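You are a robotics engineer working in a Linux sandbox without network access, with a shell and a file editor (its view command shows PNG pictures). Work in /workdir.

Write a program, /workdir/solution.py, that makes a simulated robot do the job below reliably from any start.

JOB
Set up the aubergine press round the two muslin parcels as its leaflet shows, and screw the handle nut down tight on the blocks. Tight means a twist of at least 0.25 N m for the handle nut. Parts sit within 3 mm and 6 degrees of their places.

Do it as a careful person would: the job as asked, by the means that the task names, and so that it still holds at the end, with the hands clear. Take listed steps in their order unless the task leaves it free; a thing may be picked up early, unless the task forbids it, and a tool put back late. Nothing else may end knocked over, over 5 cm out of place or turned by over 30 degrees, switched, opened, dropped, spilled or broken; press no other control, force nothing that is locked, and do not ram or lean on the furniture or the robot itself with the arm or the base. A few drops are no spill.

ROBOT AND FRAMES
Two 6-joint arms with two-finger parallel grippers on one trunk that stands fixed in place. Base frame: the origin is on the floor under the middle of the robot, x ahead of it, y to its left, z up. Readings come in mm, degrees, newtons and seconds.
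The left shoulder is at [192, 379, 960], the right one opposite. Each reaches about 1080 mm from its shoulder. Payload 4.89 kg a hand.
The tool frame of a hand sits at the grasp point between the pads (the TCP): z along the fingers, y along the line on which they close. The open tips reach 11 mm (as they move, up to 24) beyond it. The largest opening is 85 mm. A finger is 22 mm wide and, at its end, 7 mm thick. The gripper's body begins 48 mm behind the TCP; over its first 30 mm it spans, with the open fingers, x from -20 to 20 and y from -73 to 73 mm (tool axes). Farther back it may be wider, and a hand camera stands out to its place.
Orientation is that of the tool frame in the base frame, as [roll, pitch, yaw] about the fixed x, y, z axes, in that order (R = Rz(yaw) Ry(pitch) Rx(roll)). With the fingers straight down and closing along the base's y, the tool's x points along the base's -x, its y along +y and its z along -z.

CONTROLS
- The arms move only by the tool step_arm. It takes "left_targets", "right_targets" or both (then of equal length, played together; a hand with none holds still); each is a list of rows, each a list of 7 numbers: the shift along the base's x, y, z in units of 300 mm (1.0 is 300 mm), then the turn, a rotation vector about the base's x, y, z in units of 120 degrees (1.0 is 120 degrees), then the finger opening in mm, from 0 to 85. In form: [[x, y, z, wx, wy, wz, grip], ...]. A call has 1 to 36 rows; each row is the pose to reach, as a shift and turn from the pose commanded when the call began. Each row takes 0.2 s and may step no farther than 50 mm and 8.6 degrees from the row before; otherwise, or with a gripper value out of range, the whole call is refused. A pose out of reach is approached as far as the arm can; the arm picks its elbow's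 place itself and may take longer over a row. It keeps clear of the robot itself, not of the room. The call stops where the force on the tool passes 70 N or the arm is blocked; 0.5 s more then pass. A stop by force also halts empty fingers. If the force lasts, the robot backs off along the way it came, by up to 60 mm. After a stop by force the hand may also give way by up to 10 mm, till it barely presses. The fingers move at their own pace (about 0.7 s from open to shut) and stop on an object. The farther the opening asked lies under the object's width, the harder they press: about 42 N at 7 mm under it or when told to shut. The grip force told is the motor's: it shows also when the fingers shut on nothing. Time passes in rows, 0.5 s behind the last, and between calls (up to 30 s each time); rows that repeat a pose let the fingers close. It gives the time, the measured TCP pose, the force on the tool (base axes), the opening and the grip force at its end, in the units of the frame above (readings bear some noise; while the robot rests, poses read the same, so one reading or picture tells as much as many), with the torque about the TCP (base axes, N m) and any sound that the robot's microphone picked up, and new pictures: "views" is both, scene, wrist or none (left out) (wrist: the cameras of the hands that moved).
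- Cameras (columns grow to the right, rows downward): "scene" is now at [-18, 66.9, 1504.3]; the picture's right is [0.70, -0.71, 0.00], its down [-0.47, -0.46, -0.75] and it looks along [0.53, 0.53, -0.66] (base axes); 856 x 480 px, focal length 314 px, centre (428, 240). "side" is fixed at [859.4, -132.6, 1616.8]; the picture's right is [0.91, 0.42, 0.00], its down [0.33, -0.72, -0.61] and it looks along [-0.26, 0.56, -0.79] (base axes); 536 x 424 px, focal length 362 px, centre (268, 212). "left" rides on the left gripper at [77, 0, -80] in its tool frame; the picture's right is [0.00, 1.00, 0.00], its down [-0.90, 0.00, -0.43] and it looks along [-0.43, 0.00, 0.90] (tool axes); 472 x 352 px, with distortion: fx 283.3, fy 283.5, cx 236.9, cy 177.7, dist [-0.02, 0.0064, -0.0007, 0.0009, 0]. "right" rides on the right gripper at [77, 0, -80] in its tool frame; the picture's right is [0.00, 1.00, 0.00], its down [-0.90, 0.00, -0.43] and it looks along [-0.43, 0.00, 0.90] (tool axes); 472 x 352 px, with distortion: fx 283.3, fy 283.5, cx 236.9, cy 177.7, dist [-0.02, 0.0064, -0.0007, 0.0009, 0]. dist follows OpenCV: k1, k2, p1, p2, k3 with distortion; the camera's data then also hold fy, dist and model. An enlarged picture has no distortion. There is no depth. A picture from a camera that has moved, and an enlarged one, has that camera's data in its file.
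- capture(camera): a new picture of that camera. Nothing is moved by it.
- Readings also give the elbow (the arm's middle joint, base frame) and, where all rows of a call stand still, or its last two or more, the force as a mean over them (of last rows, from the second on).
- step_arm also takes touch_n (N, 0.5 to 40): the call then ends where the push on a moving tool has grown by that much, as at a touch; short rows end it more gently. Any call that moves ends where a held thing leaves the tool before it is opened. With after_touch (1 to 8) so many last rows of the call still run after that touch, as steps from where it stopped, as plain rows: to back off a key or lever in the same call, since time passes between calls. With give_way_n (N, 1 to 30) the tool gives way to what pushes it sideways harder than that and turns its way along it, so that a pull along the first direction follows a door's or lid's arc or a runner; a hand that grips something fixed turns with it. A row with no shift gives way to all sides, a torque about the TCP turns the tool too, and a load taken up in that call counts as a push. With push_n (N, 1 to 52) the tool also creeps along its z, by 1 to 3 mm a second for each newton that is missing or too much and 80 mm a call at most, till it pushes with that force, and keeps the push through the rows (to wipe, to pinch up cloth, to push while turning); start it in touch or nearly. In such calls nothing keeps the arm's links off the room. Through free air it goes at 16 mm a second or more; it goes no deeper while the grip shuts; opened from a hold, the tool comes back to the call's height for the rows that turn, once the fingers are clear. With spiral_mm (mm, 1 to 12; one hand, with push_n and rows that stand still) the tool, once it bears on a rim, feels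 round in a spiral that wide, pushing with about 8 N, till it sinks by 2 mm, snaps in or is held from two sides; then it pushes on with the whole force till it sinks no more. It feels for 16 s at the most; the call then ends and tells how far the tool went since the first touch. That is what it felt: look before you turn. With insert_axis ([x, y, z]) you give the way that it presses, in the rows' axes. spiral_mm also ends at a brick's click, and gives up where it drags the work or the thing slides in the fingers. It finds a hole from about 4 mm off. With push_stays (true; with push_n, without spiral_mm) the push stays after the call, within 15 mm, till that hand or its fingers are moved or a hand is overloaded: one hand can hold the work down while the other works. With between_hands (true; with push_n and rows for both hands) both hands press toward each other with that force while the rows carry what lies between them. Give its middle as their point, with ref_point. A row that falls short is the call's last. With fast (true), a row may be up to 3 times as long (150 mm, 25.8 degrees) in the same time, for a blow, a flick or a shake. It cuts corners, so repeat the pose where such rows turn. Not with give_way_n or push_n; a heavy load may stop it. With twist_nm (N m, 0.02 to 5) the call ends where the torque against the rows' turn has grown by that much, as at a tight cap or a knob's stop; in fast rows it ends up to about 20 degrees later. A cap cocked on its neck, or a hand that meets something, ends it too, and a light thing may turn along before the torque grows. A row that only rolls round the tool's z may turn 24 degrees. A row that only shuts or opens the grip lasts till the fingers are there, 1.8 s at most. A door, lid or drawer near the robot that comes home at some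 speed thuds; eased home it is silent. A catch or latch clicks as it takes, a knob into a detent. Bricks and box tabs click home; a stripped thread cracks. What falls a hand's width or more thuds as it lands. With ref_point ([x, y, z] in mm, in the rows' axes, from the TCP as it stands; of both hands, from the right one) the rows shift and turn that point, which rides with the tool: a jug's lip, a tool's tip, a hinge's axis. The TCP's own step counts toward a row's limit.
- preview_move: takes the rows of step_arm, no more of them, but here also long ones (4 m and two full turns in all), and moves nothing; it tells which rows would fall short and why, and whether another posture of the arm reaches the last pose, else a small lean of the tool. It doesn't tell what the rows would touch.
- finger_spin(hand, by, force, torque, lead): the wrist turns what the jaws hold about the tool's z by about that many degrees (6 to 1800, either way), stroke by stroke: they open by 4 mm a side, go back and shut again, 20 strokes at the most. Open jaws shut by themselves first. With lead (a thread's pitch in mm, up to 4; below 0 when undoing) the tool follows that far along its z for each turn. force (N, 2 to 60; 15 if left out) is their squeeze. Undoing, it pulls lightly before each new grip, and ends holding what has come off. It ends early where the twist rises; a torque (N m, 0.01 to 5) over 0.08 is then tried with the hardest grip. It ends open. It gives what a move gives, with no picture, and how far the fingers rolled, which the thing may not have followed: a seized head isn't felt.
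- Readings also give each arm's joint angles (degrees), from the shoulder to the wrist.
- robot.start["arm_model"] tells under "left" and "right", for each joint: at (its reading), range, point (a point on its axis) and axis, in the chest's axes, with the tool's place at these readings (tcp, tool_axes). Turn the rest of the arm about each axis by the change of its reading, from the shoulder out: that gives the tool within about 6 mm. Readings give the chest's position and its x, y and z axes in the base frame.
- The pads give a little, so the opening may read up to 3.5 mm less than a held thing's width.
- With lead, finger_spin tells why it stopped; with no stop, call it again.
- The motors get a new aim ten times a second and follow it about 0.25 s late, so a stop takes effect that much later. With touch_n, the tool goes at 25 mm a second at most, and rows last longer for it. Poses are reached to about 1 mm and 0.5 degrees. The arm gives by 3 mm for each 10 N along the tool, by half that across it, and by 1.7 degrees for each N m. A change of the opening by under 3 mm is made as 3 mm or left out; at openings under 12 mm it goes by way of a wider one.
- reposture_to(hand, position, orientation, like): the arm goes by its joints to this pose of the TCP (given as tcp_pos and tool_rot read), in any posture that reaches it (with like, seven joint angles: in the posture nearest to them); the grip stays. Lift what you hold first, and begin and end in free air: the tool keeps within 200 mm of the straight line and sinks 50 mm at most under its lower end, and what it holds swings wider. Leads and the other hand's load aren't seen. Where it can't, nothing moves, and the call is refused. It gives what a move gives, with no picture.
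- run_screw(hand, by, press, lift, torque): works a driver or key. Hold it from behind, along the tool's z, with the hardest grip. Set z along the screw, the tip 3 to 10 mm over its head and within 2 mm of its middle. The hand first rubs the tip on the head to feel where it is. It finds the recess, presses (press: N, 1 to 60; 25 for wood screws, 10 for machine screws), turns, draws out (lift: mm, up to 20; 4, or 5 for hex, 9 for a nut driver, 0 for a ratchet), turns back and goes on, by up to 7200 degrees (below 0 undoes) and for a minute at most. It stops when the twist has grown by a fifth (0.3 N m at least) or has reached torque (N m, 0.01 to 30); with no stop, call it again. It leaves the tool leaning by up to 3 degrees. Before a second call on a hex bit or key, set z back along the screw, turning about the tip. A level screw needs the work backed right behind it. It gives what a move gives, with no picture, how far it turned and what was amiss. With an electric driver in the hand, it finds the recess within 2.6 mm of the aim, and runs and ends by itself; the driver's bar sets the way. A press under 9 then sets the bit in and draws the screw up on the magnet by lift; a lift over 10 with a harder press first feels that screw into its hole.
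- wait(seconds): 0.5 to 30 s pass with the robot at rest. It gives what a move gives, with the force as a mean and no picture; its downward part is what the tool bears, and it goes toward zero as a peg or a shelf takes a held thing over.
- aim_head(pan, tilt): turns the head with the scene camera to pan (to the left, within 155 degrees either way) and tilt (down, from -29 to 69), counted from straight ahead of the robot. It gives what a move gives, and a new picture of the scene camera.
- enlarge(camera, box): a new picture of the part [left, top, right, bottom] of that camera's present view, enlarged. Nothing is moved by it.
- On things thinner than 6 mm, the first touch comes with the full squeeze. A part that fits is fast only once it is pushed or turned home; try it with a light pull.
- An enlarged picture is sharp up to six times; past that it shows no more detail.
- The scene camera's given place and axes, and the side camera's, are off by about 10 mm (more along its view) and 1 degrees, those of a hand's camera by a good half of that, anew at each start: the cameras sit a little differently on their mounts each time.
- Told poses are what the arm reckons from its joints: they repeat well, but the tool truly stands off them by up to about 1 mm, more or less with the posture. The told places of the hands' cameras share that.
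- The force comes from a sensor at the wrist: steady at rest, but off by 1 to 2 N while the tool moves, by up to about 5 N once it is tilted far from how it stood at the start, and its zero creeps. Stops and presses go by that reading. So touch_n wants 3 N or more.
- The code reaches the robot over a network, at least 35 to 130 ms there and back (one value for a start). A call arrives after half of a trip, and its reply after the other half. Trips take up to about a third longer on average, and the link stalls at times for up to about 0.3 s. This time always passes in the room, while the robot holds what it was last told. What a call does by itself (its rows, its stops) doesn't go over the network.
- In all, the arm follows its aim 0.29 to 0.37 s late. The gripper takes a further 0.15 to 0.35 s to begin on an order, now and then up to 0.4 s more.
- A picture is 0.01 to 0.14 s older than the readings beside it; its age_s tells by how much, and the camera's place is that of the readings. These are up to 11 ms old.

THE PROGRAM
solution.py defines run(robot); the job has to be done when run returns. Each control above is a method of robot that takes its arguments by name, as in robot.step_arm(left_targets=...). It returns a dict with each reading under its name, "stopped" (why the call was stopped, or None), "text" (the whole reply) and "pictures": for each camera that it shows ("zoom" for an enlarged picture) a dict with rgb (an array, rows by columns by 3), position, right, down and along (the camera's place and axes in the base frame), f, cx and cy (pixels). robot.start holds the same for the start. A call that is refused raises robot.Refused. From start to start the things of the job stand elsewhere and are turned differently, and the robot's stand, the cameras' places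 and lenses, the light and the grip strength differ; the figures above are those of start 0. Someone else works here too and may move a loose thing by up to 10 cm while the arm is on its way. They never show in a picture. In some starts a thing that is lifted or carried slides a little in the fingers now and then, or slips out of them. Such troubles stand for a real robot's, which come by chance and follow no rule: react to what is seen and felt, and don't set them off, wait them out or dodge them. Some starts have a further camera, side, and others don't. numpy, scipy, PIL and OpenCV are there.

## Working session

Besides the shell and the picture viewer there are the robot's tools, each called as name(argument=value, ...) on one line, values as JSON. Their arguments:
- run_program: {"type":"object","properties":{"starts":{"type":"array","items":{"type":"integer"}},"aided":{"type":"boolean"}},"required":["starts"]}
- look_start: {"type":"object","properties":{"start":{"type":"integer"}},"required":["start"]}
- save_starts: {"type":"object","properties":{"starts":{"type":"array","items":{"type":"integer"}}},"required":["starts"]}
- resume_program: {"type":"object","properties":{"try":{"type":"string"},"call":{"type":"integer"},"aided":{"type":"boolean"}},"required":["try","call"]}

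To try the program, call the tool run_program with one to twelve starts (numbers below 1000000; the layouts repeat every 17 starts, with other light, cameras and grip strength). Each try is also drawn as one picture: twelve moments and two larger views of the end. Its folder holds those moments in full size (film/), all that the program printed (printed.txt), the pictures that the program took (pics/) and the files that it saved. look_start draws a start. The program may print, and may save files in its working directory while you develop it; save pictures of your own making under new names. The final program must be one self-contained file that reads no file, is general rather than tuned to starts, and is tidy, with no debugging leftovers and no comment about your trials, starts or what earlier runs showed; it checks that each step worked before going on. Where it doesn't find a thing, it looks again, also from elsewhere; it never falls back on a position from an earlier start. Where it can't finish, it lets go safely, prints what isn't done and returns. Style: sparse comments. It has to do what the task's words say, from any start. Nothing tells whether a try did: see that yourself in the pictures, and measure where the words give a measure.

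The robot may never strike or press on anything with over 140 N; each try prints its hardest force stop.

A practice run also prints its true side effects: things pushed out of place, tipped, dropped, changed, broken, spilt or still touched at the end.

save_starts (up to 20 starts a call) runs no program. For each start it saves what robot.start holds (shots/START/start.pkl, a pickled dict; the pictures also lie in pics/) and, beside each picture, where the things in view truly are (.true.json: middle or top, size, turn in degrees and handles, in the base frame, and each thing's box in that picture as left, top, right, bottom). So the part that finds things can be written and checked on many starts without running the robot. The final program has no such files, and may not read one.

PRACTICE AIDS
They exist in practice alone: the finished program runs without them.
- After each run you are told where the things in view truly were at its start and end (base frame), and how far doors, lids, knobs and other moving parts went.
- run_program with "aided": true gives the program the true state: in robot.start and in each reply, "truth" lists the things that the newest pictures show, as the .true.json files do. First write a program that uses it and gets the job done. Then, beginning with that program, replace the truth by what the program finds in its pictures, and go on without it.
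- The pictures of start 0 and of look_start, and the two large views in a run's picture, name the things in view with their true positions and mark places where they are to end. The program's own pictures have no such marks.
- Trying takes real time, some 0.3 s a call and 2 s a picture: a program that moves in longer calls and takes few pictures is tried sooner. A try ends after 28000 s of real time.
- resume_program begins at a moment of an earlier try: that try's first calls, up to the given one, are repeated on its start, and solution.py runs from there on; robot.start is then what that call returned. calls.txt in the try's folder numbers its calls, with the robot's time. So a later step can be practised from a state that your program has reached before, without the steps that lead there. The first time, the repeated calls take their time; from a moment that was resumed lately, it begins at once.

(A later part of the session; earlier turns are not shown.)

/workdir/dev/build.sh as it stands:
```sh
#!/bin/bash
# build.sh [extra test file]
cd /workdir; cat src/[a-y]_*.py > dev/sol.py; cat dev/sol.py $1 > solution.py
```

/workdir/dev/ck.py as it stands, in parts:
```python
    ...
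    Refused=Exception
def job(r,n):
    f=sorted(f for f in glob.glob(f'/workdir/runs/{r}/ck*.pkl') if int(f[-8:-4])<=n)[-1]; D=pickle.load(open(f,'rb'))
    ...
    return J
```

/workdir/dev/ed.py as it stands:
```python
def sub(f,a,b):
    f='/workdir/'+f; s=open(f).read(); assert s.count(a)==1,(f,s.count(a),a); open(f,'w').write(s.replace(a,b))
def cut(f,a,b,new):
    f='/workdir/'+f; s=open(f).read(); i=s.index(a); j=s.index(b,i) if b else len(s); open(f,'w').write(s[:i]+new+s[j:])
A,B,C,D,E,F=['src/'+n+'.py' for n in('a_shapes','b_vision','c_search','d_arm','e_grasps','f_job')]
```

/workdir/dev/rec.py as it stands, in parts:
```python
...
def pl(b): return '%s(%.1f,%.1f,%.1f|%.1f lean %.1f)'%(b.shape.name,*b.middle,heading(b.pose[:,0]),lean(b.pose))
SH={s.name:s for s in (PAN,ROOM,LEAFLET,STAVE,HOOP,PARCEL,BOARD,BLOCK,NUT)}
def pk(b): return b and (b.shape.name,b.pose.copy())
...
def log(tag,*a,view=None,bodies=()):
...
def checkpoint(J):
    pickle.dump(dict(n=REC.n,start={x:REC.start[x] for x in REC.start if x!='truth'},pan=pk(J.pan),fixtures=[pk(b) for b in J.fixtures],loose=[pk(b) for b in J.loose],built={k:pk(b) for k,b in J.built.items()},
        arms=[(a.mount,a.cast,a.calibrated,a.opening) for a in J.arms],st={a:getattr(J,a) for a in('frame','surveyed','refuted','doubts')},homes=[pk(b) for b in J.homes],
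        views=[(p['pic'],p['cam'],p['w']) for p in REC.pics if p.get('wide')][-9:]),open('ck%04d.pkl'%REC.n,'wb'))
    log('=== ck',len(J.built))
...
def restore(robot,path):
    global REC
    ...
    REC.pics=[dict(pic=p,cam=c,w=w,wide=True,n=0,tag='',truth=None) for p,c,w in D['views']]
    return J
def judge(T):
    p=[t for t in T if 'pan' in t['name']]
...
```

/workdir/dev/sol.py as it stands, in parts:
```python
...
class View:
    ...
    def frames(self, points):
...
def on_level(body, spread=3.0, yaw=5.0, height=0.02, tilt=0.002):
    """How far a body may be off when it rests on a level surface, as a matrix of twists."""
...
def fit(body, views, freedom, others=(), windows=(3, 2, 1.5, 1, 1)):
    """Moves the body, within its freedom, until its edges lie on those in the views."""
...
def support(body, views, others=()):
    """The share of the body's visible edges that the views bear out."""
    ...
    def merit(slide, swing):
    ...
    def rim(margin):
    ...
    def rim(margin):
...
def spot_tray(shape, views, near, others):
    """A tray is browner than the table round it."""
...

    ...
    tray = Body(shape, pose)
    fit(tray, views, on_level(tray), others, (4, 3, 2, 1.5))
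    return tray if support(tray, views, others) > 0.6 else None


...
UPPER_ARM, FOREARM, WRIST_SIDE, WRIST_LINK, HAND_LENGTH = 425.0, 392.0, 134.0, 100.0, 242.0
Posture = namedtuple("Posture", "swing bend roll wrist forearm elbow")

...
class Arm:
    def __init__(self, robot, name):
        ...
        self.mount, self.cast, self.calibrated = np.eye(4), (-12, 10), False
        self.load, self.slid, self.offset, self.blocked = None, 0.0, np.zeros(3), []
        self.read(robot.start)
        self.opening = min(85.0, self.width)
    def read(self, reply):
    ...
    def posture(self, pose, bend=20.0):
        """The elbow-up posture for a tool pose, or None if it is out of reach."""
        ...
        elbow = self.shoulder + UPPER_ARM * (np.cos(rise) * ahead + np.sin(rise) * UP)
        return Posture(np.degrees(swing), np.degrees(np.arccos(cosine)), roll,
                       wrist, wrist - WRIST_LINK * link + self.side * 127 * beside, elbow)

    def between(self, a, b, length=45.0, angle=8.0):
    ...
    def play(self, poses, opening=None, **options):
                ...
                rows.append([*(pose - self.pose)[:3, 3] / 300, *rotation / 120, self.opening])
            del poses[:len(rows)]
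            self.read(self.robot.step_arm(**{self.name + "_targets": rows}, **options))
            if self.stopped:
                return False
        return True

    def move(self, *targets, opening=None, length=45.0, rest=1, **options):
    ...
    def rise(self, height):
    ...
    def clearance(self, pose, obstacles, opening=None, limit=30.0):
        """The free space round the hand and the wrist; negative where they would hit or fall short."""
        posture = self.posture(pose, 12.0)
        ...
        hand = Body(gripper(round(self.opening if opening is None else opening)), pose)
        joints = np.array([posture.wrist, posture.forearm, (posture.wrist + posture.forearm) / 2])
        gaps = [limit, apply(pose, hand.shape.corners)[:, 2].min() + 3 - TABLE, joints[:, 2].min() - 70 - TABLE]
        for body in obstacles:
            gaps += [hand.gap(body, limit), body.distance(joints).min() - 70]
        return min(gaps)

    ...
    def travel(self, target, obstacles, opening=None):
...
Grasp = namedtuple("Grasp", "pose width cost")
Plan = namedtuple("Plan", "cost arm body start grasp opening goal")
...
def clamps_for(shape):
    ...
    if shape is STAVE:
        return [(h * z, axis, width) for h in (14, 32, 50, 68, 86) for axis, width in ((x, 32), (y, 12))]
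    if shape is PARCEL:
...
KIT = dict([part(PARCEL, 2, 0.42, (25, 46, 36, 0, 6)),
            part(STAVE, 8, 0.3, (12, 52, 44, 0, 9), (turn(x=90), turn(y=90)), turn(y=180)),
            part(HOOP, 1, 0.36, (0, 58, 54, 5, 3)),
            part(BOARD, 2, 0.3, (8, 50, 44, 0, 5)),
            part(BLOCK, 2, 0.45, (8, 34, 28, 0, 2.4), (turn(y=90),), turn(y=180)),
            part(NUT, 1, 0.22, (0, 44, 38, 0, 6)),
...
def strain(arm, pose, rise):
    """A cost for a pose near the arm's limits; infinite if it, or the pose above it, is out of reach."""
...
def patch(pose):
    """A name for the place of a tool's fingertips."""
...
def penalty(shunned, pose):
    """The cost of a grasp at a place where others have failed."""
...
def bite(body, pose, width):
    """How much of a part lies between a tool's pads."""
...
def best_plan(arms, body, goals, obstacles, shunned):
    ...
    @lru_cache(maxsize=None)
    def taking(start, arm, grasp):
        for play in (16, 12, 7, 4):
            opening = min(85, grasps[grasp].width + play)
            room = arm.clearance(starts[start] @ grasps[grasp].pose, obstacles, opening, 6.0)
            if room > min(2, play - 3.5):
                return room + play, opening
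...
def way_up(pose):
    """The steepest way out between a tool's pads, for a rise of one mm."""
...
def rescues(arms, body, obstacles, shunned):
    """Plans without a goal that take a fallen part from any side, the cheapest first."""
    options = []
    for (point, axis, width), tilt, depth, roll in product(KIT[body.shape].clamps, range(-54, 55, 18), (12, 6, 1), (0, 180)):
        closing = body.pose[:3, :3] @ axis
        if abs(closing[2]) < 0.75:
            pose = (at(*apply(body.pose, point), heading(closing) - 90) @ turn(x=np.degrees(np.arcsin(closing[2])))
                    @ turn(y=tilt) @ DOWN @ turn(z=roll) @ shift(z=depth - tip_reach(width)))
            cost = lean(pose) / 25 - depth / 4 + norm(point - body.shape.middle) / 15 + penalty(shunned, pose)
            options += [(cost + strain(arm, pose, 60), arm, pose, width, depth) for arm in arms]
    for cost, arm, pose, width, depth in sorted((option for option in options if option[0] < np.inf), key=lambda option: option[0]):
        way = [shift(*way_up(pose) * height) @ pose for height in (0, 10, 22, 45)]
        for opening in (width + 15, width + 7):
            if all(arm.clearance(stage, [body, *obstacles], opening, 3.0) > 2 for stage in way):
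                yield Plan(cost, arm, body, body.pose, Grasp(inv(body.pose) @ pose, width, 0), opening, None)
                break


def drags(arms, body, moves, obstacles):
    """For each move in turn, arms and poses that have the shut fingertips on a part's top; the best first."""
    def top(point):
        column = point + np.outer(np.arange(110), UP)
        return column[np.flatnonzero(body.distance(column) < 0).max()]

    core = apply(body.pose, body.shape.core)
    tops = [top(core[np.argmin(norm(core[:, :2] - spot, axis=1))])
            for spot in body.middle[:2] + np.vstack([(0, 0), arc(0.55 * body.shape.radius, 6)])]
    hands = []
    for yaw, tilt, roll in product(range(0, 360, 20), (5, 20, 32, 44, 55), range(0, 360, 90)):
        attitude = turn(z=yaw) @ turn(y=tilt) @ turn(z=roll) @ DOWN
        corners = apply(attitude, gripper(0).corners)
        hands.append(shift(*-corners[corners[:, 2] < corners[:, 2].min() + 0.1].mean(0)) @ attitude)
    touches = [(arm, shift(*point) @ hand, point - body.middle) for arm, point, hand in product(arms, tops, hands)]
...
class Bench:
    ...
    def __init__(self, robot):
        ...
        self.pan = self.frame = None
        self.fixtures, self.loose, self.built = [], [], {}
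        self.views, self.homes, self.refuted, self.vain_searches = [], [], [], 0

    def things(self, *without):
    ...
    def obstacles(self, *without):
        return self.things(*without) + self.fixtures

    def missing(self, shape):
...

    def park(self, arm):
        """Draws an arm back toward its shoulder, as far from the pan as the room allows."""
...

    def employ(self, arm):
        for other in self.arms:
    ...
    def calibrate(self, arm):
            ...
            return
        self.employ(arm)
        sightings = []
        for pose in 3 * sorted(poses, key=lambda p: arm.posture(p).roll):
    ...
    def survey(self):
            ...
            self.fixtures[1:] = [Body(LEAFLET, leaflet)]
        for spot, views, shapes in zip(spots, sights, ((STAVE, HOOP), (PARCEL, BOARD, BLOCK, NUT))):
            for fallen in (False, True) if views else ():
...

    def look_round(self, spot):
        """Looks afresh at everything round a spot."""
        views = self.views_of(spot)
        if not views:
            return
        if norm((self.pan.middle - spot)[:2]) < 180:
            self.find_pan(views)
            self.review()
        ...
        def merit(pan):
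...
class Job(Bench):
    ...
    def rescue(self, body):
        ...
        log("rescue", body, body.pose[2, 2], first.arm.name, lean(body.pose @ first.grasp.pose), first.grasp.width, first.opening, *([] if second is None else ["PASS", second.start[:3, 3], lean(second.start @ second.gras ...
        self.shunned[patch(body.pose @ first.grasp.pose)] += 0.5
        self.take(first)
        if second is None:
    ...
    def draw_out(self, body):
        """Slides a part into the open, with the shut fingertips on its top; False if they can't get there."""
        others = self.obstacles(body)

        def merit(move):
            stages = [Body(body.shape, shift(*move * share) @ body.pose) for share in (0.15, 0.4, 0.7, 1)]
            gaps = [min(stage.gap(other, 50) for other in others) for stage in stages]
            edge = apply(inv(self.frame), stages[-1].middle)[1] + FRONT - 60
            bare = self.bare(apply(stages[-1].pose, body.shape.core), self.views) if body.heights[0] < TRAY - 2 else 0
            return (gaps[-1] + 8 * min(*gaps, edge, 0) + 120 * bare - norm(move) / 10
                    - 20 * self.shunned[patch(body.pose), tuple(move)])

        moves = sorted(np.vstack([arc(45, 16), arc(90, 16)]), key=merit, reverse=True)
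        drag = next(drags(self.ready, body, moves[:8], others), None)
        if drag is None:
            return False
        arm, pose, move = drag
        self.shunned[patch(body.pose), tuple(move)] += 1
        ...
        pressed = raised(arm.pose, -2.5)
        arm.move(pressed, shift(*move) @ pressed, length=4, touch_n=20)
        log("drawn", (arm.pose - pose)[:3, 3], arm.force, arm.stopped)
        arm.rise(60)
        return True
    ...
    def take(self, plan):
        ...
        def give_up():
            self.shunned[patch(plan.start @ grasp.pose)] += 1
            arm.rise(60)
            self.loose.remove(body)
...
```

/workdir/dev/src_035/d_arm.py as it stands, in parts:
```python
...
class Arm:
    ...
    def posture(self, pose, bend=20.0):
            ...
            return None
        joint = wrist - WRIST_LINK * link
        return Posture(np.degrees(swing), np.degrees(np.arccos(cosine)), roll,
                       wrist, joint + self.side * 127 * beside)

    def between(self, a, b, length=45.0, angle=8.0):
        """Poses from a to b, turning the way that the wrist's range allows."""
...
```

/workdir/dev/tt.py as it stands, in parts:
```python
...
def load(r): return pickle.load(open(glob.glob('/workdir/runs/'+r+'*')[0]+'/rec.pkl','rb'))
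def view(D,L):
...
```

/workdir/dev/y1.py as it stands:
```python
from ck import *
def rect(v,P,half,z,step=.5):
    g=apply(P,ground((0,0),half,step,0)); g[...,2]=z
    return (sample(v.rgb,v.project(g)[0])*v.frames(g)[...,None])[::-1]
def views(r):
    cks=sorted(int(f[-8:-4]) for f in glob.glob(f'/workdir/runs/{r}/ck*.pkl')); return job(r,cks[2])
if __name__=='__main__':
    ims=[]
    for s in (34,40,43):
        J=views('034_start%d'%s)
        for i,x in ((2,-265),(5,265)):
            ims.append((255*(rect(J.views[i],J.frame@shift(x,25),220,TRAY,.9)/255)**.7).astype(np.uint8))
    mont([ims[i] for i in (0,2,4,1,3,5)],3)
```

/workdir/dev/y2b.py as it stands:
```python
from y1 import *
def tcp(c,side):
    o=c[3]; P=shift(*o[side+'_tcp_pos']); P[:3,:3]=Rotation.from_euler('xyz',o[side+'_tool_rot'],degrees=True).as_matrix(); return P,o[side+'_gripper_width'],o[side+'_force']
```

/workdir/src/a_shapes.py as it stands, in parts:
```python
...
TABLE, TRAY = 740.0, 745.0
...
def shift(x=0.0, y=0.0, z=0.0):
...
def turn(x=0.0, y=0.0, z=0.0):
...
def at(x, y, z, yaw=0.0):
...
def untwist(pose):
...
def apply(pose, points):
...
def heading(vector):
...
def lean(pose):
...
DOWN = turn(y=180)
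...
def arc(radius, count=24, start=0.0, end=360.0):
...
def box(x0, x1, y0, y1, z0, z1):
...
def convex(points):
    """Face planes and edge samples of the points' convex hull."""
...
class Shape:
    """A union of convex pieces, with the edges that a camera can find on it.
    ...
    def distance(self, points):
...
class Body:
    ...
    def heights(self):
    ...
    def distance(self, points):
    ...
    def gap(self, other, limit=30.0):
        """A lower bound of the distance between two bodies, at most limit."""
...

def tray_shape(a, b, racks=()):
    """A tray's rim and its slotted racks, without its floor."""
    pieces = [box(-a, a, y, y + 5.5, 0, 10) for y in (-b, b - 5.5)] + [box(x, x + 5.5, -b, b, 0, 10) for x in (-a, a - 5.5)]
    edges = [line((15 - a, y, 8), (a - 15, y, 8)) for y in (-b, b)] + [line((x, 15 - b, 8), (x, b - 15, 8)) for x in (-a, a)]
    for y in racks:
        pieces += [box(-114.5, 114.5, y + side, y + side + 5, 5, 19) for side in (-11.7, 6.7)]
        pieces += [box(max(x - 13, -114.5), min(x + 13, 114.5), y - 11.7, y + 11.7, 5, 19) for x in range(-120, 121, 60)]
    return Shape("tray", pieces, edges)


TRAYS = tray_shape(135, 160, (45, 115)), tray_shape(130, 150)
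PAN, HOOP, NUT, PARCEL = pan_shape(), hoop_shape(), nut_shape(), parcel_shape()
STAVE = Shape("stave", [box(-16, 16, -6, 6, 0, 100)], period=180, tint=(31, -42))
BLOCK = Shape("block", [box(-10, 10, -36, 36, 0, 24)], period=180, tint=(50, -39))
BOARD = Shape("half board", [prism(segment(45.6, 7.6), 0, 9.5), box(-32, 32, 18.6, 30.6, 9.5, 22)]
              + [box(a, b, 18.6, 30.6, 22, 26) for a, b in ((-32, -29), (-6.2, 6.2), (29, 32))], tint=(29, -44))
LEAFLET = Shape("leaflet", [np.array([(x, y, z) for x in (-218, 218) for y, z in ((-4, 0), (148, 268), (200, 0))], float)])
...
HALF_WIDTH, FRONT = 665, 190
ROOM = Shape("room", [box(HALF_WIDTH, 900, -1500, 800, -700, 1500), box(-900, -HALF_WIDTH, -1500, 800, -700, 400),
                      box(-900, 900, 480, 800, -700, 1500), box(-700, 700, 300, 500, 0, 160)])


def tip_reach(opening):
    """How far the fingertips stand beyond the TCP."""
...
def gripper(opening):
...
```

```bash
cd /workdir/dev; python3 - <<'E'
from ed import *
cut(A,"def tray_shape(","PAN, HOOP, NUT, PARCEL =",'''def tray_shape(a, b, racks=()):
    """A tray's rim and its slotted racks, without its floor."""
    pieces = [box(-a, a, y, y + 5, 0, 10) for y in (-b, b - 5)] + [box(x, x + 5, -b, b, 0, 10) for x in (-a, a - 5)]
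    for y in racks:
        pieces += [box(-114.5, 114.5, y + side, y + side + 5, 5, 19) for side in (-11.7, 6.7)]
        pieces += [box(max(x - 13, -114.5), min(x + 13, 114.5), y - 11.7, y + 11.7, 5, 19) for x in range(-120, 121, 60)]
    edges = convex(box(-a, a, -b, b, 0, 10))[1]
    edges[:, 12] = True
    return Shape("tray", pieces, [edges[edges[:, 5] == 0]])


TRAYS = tray_shape(134, 159, (45, 115)), tray_shape(129, 149)
''')
sub(A,'''def tip_reach(''','''PARKED_ARM = Shape("parked arm", [box(-60, 170, -60, 60, -320, 20)])


def tip_reach(''')
sub(A,'''-700, 700, 300, 500, 0, 160)])


PARKED''','''-700, 700, 300, 500, 0, 160)])
PARKED''')
sub(C,"fit(tray, views, on_level(tray), others, (4, 3, 2, 1.5))\n    return tray if support(tray, views, others) > 0.6 else None","fit(tray, views, on_level(tray), others, (5, 4, 3, 2, 1.5))\n    return tray if support(tray, views, others) > 0.45 else None")
sub(D,'"swing bend roll wrist forearm elbow"','"swing bend roll links"')
sub(D,'''        return Posture(np.degrees(swing), np.degrees(np.arccos(cosine)), roll,
                       wrist, wrist - WRIST_LINK * link + self.side * 127 * beside, elbow)
''','''        joint = wrist - WRIST_LINK * link
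        forearm = joint + self.side * 127 * beside
        links = [wrist, joint, (joint + forearm) / 2, forearm, *(forearm + t * (elbow - forearm) for t in (0.25, 0.5))]
        return Posture(np.degrees(swing), np.degrees(np.arccos(cosine)), roll, np.array(links))
''')
sub(D,'''        joints = np.array([posture.wrist, posture.forearm, (posture.wrist + posture.forearm) / 2])
        gaps = [limit, apply(pose, hand.shape.corners)[:, 2].min() + 3 - TABLE, joints[:, 2].min() - 70 - TABLE]
        for body in obstacles:
            gaps += [hand.gap(body, limit), body.distance(joints).min() - 70]
''','''        gaps = [limit, apply(pose, hand.shape.corners)[:, 2].min() + 3 - TABLE, posture.links[:, 2].min() - 70 - TABLE]
        for body in [*obstacles, *self.neighbour]:
            gaps += [hand.gap(body, limit), body.distance(posture.links).min() - 70]
''')
sub(D,'''"""The free space round the hand and the wrist; negative''','''"""The free space round the hand, the wrist and the forearm; negative''')
sub(D,'''        self.load, self.slid, self.offset, self.blocked = None, 0.0, np.zeros(3), []
''','''        self.load, self.slid, self.offset = None, 0.0, np.zeros(3)
        self.blocked, self.neighbour = [], []
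''')
sub(D,'''            del poses[:len(rows)]
            self.read(self.robot.step_arm(**{self.name + "_targets": rows}, **options))
            if self.stopped:
                return False
''','''            self.read(self.robot.step_arm(**{self.name + "_targets": rows}, **options))
            if self.stopped or norm((poses[len(rows) - 1] - self.pose)[:3, 3]) > 25:
                return False
            del poses[:len(rows)]
''')
sub(E,"for h in (14, 32, 50, 68, 86) for axis","for h in (0, 14, 32, 50, 68, 86, 100) for axis")
sub(E,'''    def taking(start, arm, grasp):
        for play in (16, 12, 7, 4):
            opening = min(85, grasps[grasp].width + play)
            room = arm.clearance(starts[start] @ grasps[grasp].pose, obstacles, opening, 6.0)
''','''    def taking(start, arm, k):
        pose, width = starts[start] @ grasps[k].pose, grasps[k].width
        for play in (16, 12, 7, 4) if arm.clearance(pose, obstacles, width, 1.0) > 0 else ():
            opening = min(85, width + play)
            room = arm.clearance(pose, obstacles, opening, 6.0)
''')
cut(E,"    options = []\n    for (point, axis, width), tilt","def drags(",'''    options = []
    for (point, axis, width), tilt, depth in product(KIT[body.shape].clamps, range(-54, 55, 18), (12, 6, 1, -1.5, -3)):
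        closing = body.pose[:3, :3] @ axis
        pose = (at(*apply(body.pose, point), heading(closing) - 90) @ turn(x=np.degrees(np.arcsin(np.clip(closing[2], -1, 1))))
                @ turn(y=tilt) @ DOWN @ shift(z=depth - tip_reach(width)))
        if abs(closing[2]) < 0.75 and bite(body, pose, width) >= 12:
            cost = lean(pose) / 25 - depth / 4 + norm(point - body.shape.middle) / 15 + penalty(shunned, pose)
            options += [(cost + strain(arm, rolled, 60), arm, rolled, width) for arm in arms for rolled in (pose, pose @ turn(z=180))]
    for cost, arm, pose, width in sorted((option for option in options if option[0] < np.inf), key=lambda option: option[0]):
        way = [shift(*way_up(pose) * height) @ pose for height in (0, 10, 22, 45)]
        for opening in (width + 15, width + 7) if arm.clearance(pose, obstacles, width, 2.0) > 1 else ():
            if all(arm.clearance(stage, [body, *obstacles], opening, 3.0) > 2 for stage in way):
                yield Plan(cost, arm, body, body.pose, Grasp(inv(body.pose) @ pose, width, 0), opening, None)
                break


def slides(body, obstacles):
    """The level moves that a part is free to make: in any direction, and along a tray's racks up to its rim."""
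    def free(move):
        moved = Body(body.shape, shift(*move) @ body.pose)
        return all(moved.gap(other, 6) > least for other, least in limits)

    limits = [(other, min(body.gap(other), 0 if other.shape in TRAYS else 6) - 1.5) for other in obstacles]
    ways = [*arc(1, 16), *(side * other.pose[:2, 0] for other in obstacles if other.shape is TRAYS[0] for side in (-1, 1))]
    for way in ways:
        run = next((length - 2 for length in range(2, 162, 2) if not free(way * length)), 160)
        yield from (way * length for length in {45, 90, run} if 3 < length <= min(run, 158))


''')
sub(F,"        self.fixtures, self.loose, self.built = [], [], {}\n","        self.fixtures, self.trays, self.loose, self.built = [], {}, [], {}\n")
sub(F,"        return self.things(*without) + self.fixtures\n","        return [*self.things(*without), *self.fixtures, *self.trays.values()]\n")
cut(F,"    def park(self, arm):","    def employ(",'''    def parking(self, arm):
        """A pose near an arm's shoulder, as far from the pan as the room allows."""
        places = [shift(*arm.shoulder[:2]) @ turn(z=bearing) @ shift(470, 0, 1080) @ DOWN for bearing in range(-25, 26, 5)]
        places = [place for place in places if arm.clearance(place, self.fixtures, 85) > 25] or places
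        pan = np.zeros(3) if self.pan is None else self.pan.middle
        return max(places, key=lambda p: arm.side * np.cross(pan - arm.shoulder, p[:3, 3] - arm.shoulder)[2])

    def park(self, arm):
        place, other = self.parking(arm), self.arms[arm is self.arms[0]]
        if norm((place - arm.pose)[:3, 3]) > 60:
            arm.travel(place, self.obstacles() + other.bulk)
        other.neighbour = [Body(PARKED_ARM, arm.pose)]

''')
sub(F,'''        for spot, views, shapes in zip(spots, sights, (''','''        self.find_trays(self.views)
        for spot, views, shapes in zip(spots, sights, (''')
sub(F,'''    def look_round(self, spot):''','''    def find_trays(self, views):
        for shape, x in zip(TRAYS, (-265, 265)):
            near = self.trays[shape].pose if shape in self.trays else self.frame @ shift(x, 25)
            showing = [view for view in views if view.frames(apply(near, shape.edges[:, :3])).mean() > 0.65]
            tray = spot_tray(shape, showing, near, self.things()) if len(showing) > 1 else None
            if tray is not None:
                log("tray", untwist(inv(near) @ tray.pose)[[0, 1, 5]], support(tray, showing, self.things()))
                self.trays[shape] = tray

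    def look_round(self, spot):''')
sub(F,'''        if not views:
            return
        if norm((self.pan.middle - spot)[:2]) < 180:''','''        if not views:
            return
        self.find_trays(views)
        if norm((self.pan.middle - spot)[:2]) < 180:''')
cut(F,'''        def merit(move):
            stages''','''        if drag is None:''','''        def merit(move):
            moved = Body(body.shape, shift(*move) @ body.pose)
            edge = apply(inv(self.frame), moved.middle)[1] + FRONT - 60
            bare = self.bare(apply(moved.pose, body.shape.core), self.views) if body.heights[0] < TRAY - 2 else 0
            return (min(moved.gap(other, 50) for other in others) + 8 * min(edge, 0) + 120 * bare - norm(move) / 10
                    - 20 * self.shunned[patch(body.pose), tuple(move)])

        def frees(move):
            return any(rescues(self.ready, Body(body.shape, shift(*move) @ body.pose), others, Counter()))

        moves = sorted(slides(body, others), key=merit, reverse=True)[:10]
        drag = next(drags(self.ready, body, filter(frees, moves), others), None)
''')
sub(F,'''"""Slides a part into the open, with the shut fingertips on its top; False if they can't get there."""''','''"""Slides a part to where it can be pinched, with the shut fingertips on its top; False if there is no way."""''')
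sub(F,"arm.move(pressed, shift(*move) @ pressed, length=4, touch_n=20)","arm.move(pressed, shift(*move * (1 + 3 / norm(move))) @ pressed, length=4, touch_n=20)")
sub(F,'''            self.shunned[patch(plan.start @ grasp.pose)] += 1
            arm.rise(60)''','''            arm.rise(60)''')
sub(F,'''        self.employ(arm)
        way = way_up(body.pose @ grasp.pose)''','''        self.shunned[patch(body.pose @ grasp.pose)] += 1
        self.employ(arm)
        way = way_up(body.pose @ grasp.pose)''')
sub(F,"        self.shunned[patch(body.pose @ first.grasp.pose)] += 0.5\n","")
# dev state
s=open('rec.py').read()
s=s.replace("SH={s.name:s for s in (PAN,ROOM,LEAFLET,STAVE,HOOP,PARCEL,BOARD,BLOCK,NUT)}","SH={s.name:s for s in (PAN,ROOM,LEAFLET,STAVE,HOOP,PARCEL,BOARD,BLOCK,NUT)}")
s=s.replace("homes=[pk(b) for b in J.homes],","homes=[pk(b) for b in J.homes],trays={TRAYS.index(k):b.pose for k,b in J.trays.items()},")
s=s.replace("    return J\ndef judge","    J.trays={TRAYS[k]:Body(TRAYS[k],p) for k,p in D.get('trays',{}).items()}\n    if J.views and not J.trays: J.find_trays(J.views)\n    if J.frame is not None:\n        for a,o in zip(J.arms,J.arms[::-1]): o.neighbour=[Body(PARKED_ARM,J.parking(a))]\n    return J\ndef judge")
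open('rec.py','w').write(s)
s=open('ck.py').read()
s=s.replace("    return J","    J.trays={TRAYS[k]:Body(TRAYS[k],p) for k,p in D.get('trays',{}).items()}\n    if J.views and not J.trays and trays: J.find_trays(J.views)\n    for a,o in zip(J.arms,J.arms[::-1]): o.neighbour=[Body(PARKED_ARM,J.parking(a))]\n    return J").replace("def job(r,n):","def job(r,n,trays=True):")
open('ck.py','w').write(s)
E
./build.sh dev/rec.py
cat > y7.py <<'E'
from y1 import *
from y2b import tcp
for s in range(34,46):
    r='034_start%d'%s; J=views(r); D=load(r); worst={}
    for c in D['calls']:
        if c[1]=='step_arm' and c[0]>3 and (s not in(35,39) or c[0]<100):
            for a in J.arms:
                if a.name+'_targets' in c[2]:
                    P,w,f=tcp(c,a.name); p=a.posture(P,12)
                    if p:
                        for k,g in (('room',J.fixtures[0].distance(p.links[1:]).min()-70),('nb',min(a.neighbour[0].distance(p.links).min()-70,Body(gripper(round(w)),P).gap(a.neighbour[0],99))),('pan',J.pan.distance(p.links).min()-70)):
                            worst[k]=min(worst.get(k,(999,)),(round(g),c[0],a.name))
    print(s,len(J.trays),worst)
E
python3 y7.py
```

```text
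34 2 {'room': (67, 23, 'left'), 'nb': (99, 4, 'left'), 'pan': (44, 237, 'left')}
35 2 {'room': (28, 31, 'left'), 'nb': (99, 4, 'left'), 'pan': (75, 44, 'right')}
36 2 {'room': (32, 32, 'left'), 'nb': (99, 4, 'left'), 'pan': (88, 67, 'right')}
37 2 {'room': (28, 31, 'left'), 'nb': (99, 4, 'left'), 'pan': (67, 189, 'right')}
38 2 {'room': (33, 43, 'right'), 'nb': (99, 4, 'left'), 'pan': (50, 236, 'left')}
39 2 {'room': (38, 78, 'right'), 'nb': (99, 4, 'left'), 'pan': (88, 94, 'right')}
40 2 {'room': (12, 104, 'left'), 'nb': (99, 4, 'left'), 'pan': (74, 60, 'right')}
41 2 {'room': (27, 71, 'right'), 'nb': (99, 4, 'left'), 'pan': (67, 212, 'left')}
42 2 {'room': (26, 31, 'left'), 'nb': (99, 4, 'left'), 'pan': (49, 147, 'right')}
43 2 {'room': (27, 104, 'right'), 'nb': (99, 4, 'left'), 'pan': (69, 199, 'left')}
44 2 {'room': (27, 31, 'left'), 'nb': (99, 4, 'left'), 'pan': (92, 52, 'right')}
45 2 {'room': (29, 29, 'right'), 'nb': (99, 4, 'left'), 'pan': (57, 76, 'left')}
```

```bash
cd /workdir; ls; ls dev dev/src* src 2>/dev/null | head -150; wc -l src/*.py dev/src/*.py 2>/dev/null
```

```text
dev
k0.py
m0.png
m1.png
pics
runs
shots
solution.py
src
start0
tr.py
dev:
P16.pkl
P16b.pkl
P16c.pkl
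b1.py
build.sh
c16.pkl
cal.pkl
ch.py
ck.py
dv.py
e1.py
e18.py
e2.py
e3.py
e4.py
ed.py
g1.py
g2.py
g3.py
g4.py
g5.py
g6.py
g7.py
h1.py
h2.py
h3.py
h4.py
hook_drop.py
hook_leaf.py
hook_n.py
hook_p.py
hook_s10.py
ih.py
l1.py
l2.py
lay.py
lg.sh
mont.py
mv.py
old_b_tail.py
p1.py
p2.py
p3.py
p4.py
p5.py
p6.py
p7.py
p8.py
p9.py
q.py
rec.py
res.sh
s0.txt
s1.txt
sg.py
sim.py
sl.py
sol.py
sol_old.py
src_015
src_017
src_019
src_024
src_034
src_035
src_old
t1.py
t2.py
t3.py
t4.py
t5.py
t6.py
t7.py
t8.py
t9.py
t_all.py
t_rev.py
ta.py
tc.py
tf.py
tp.py
trays.pkl
trim.py
ts.py
tt.py
v0.py
x0.py
x1.py
x2.py
x3.py
x4.py
x5.py
y1.py
y2.py
y2b.py
y3.py
y4.py
y5.py
y6.py
y7.py
z1.py
z2.py
z3.py
z4.py
z5.py
z6.py
z7.py
z7b.py

dev/src_015:
a_shapes.py
b_vision.py
c_search.py
d_arm.py
e_grasps.py
f_job.py

dev/src_017:
a_shapes.py
b_vision.py
c_search.py
d_arm.py
e_grasps.py
f_job.py

dev/src_019:
a_shapes.py
b_vision.py
c_search.py
d_arm.py
e_grasps.py
f_job.py

dev/src_024:
a_shapes.py
b_vision.py
c_search.py
d_arm.py
e_grasps.py
f_job.py

dev/src_034:
a_shapes.py
b_vision.py
c_search.py
d_arm.py
e_grasps.py
f_job.py

   303 src/a_shapes.py
   204 src/b_vision.py
   274 src/c_search.py
   217 src/d_arm.py
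   327 src/e_grasps.py
   865 src/f_job.py
  2190 total
```

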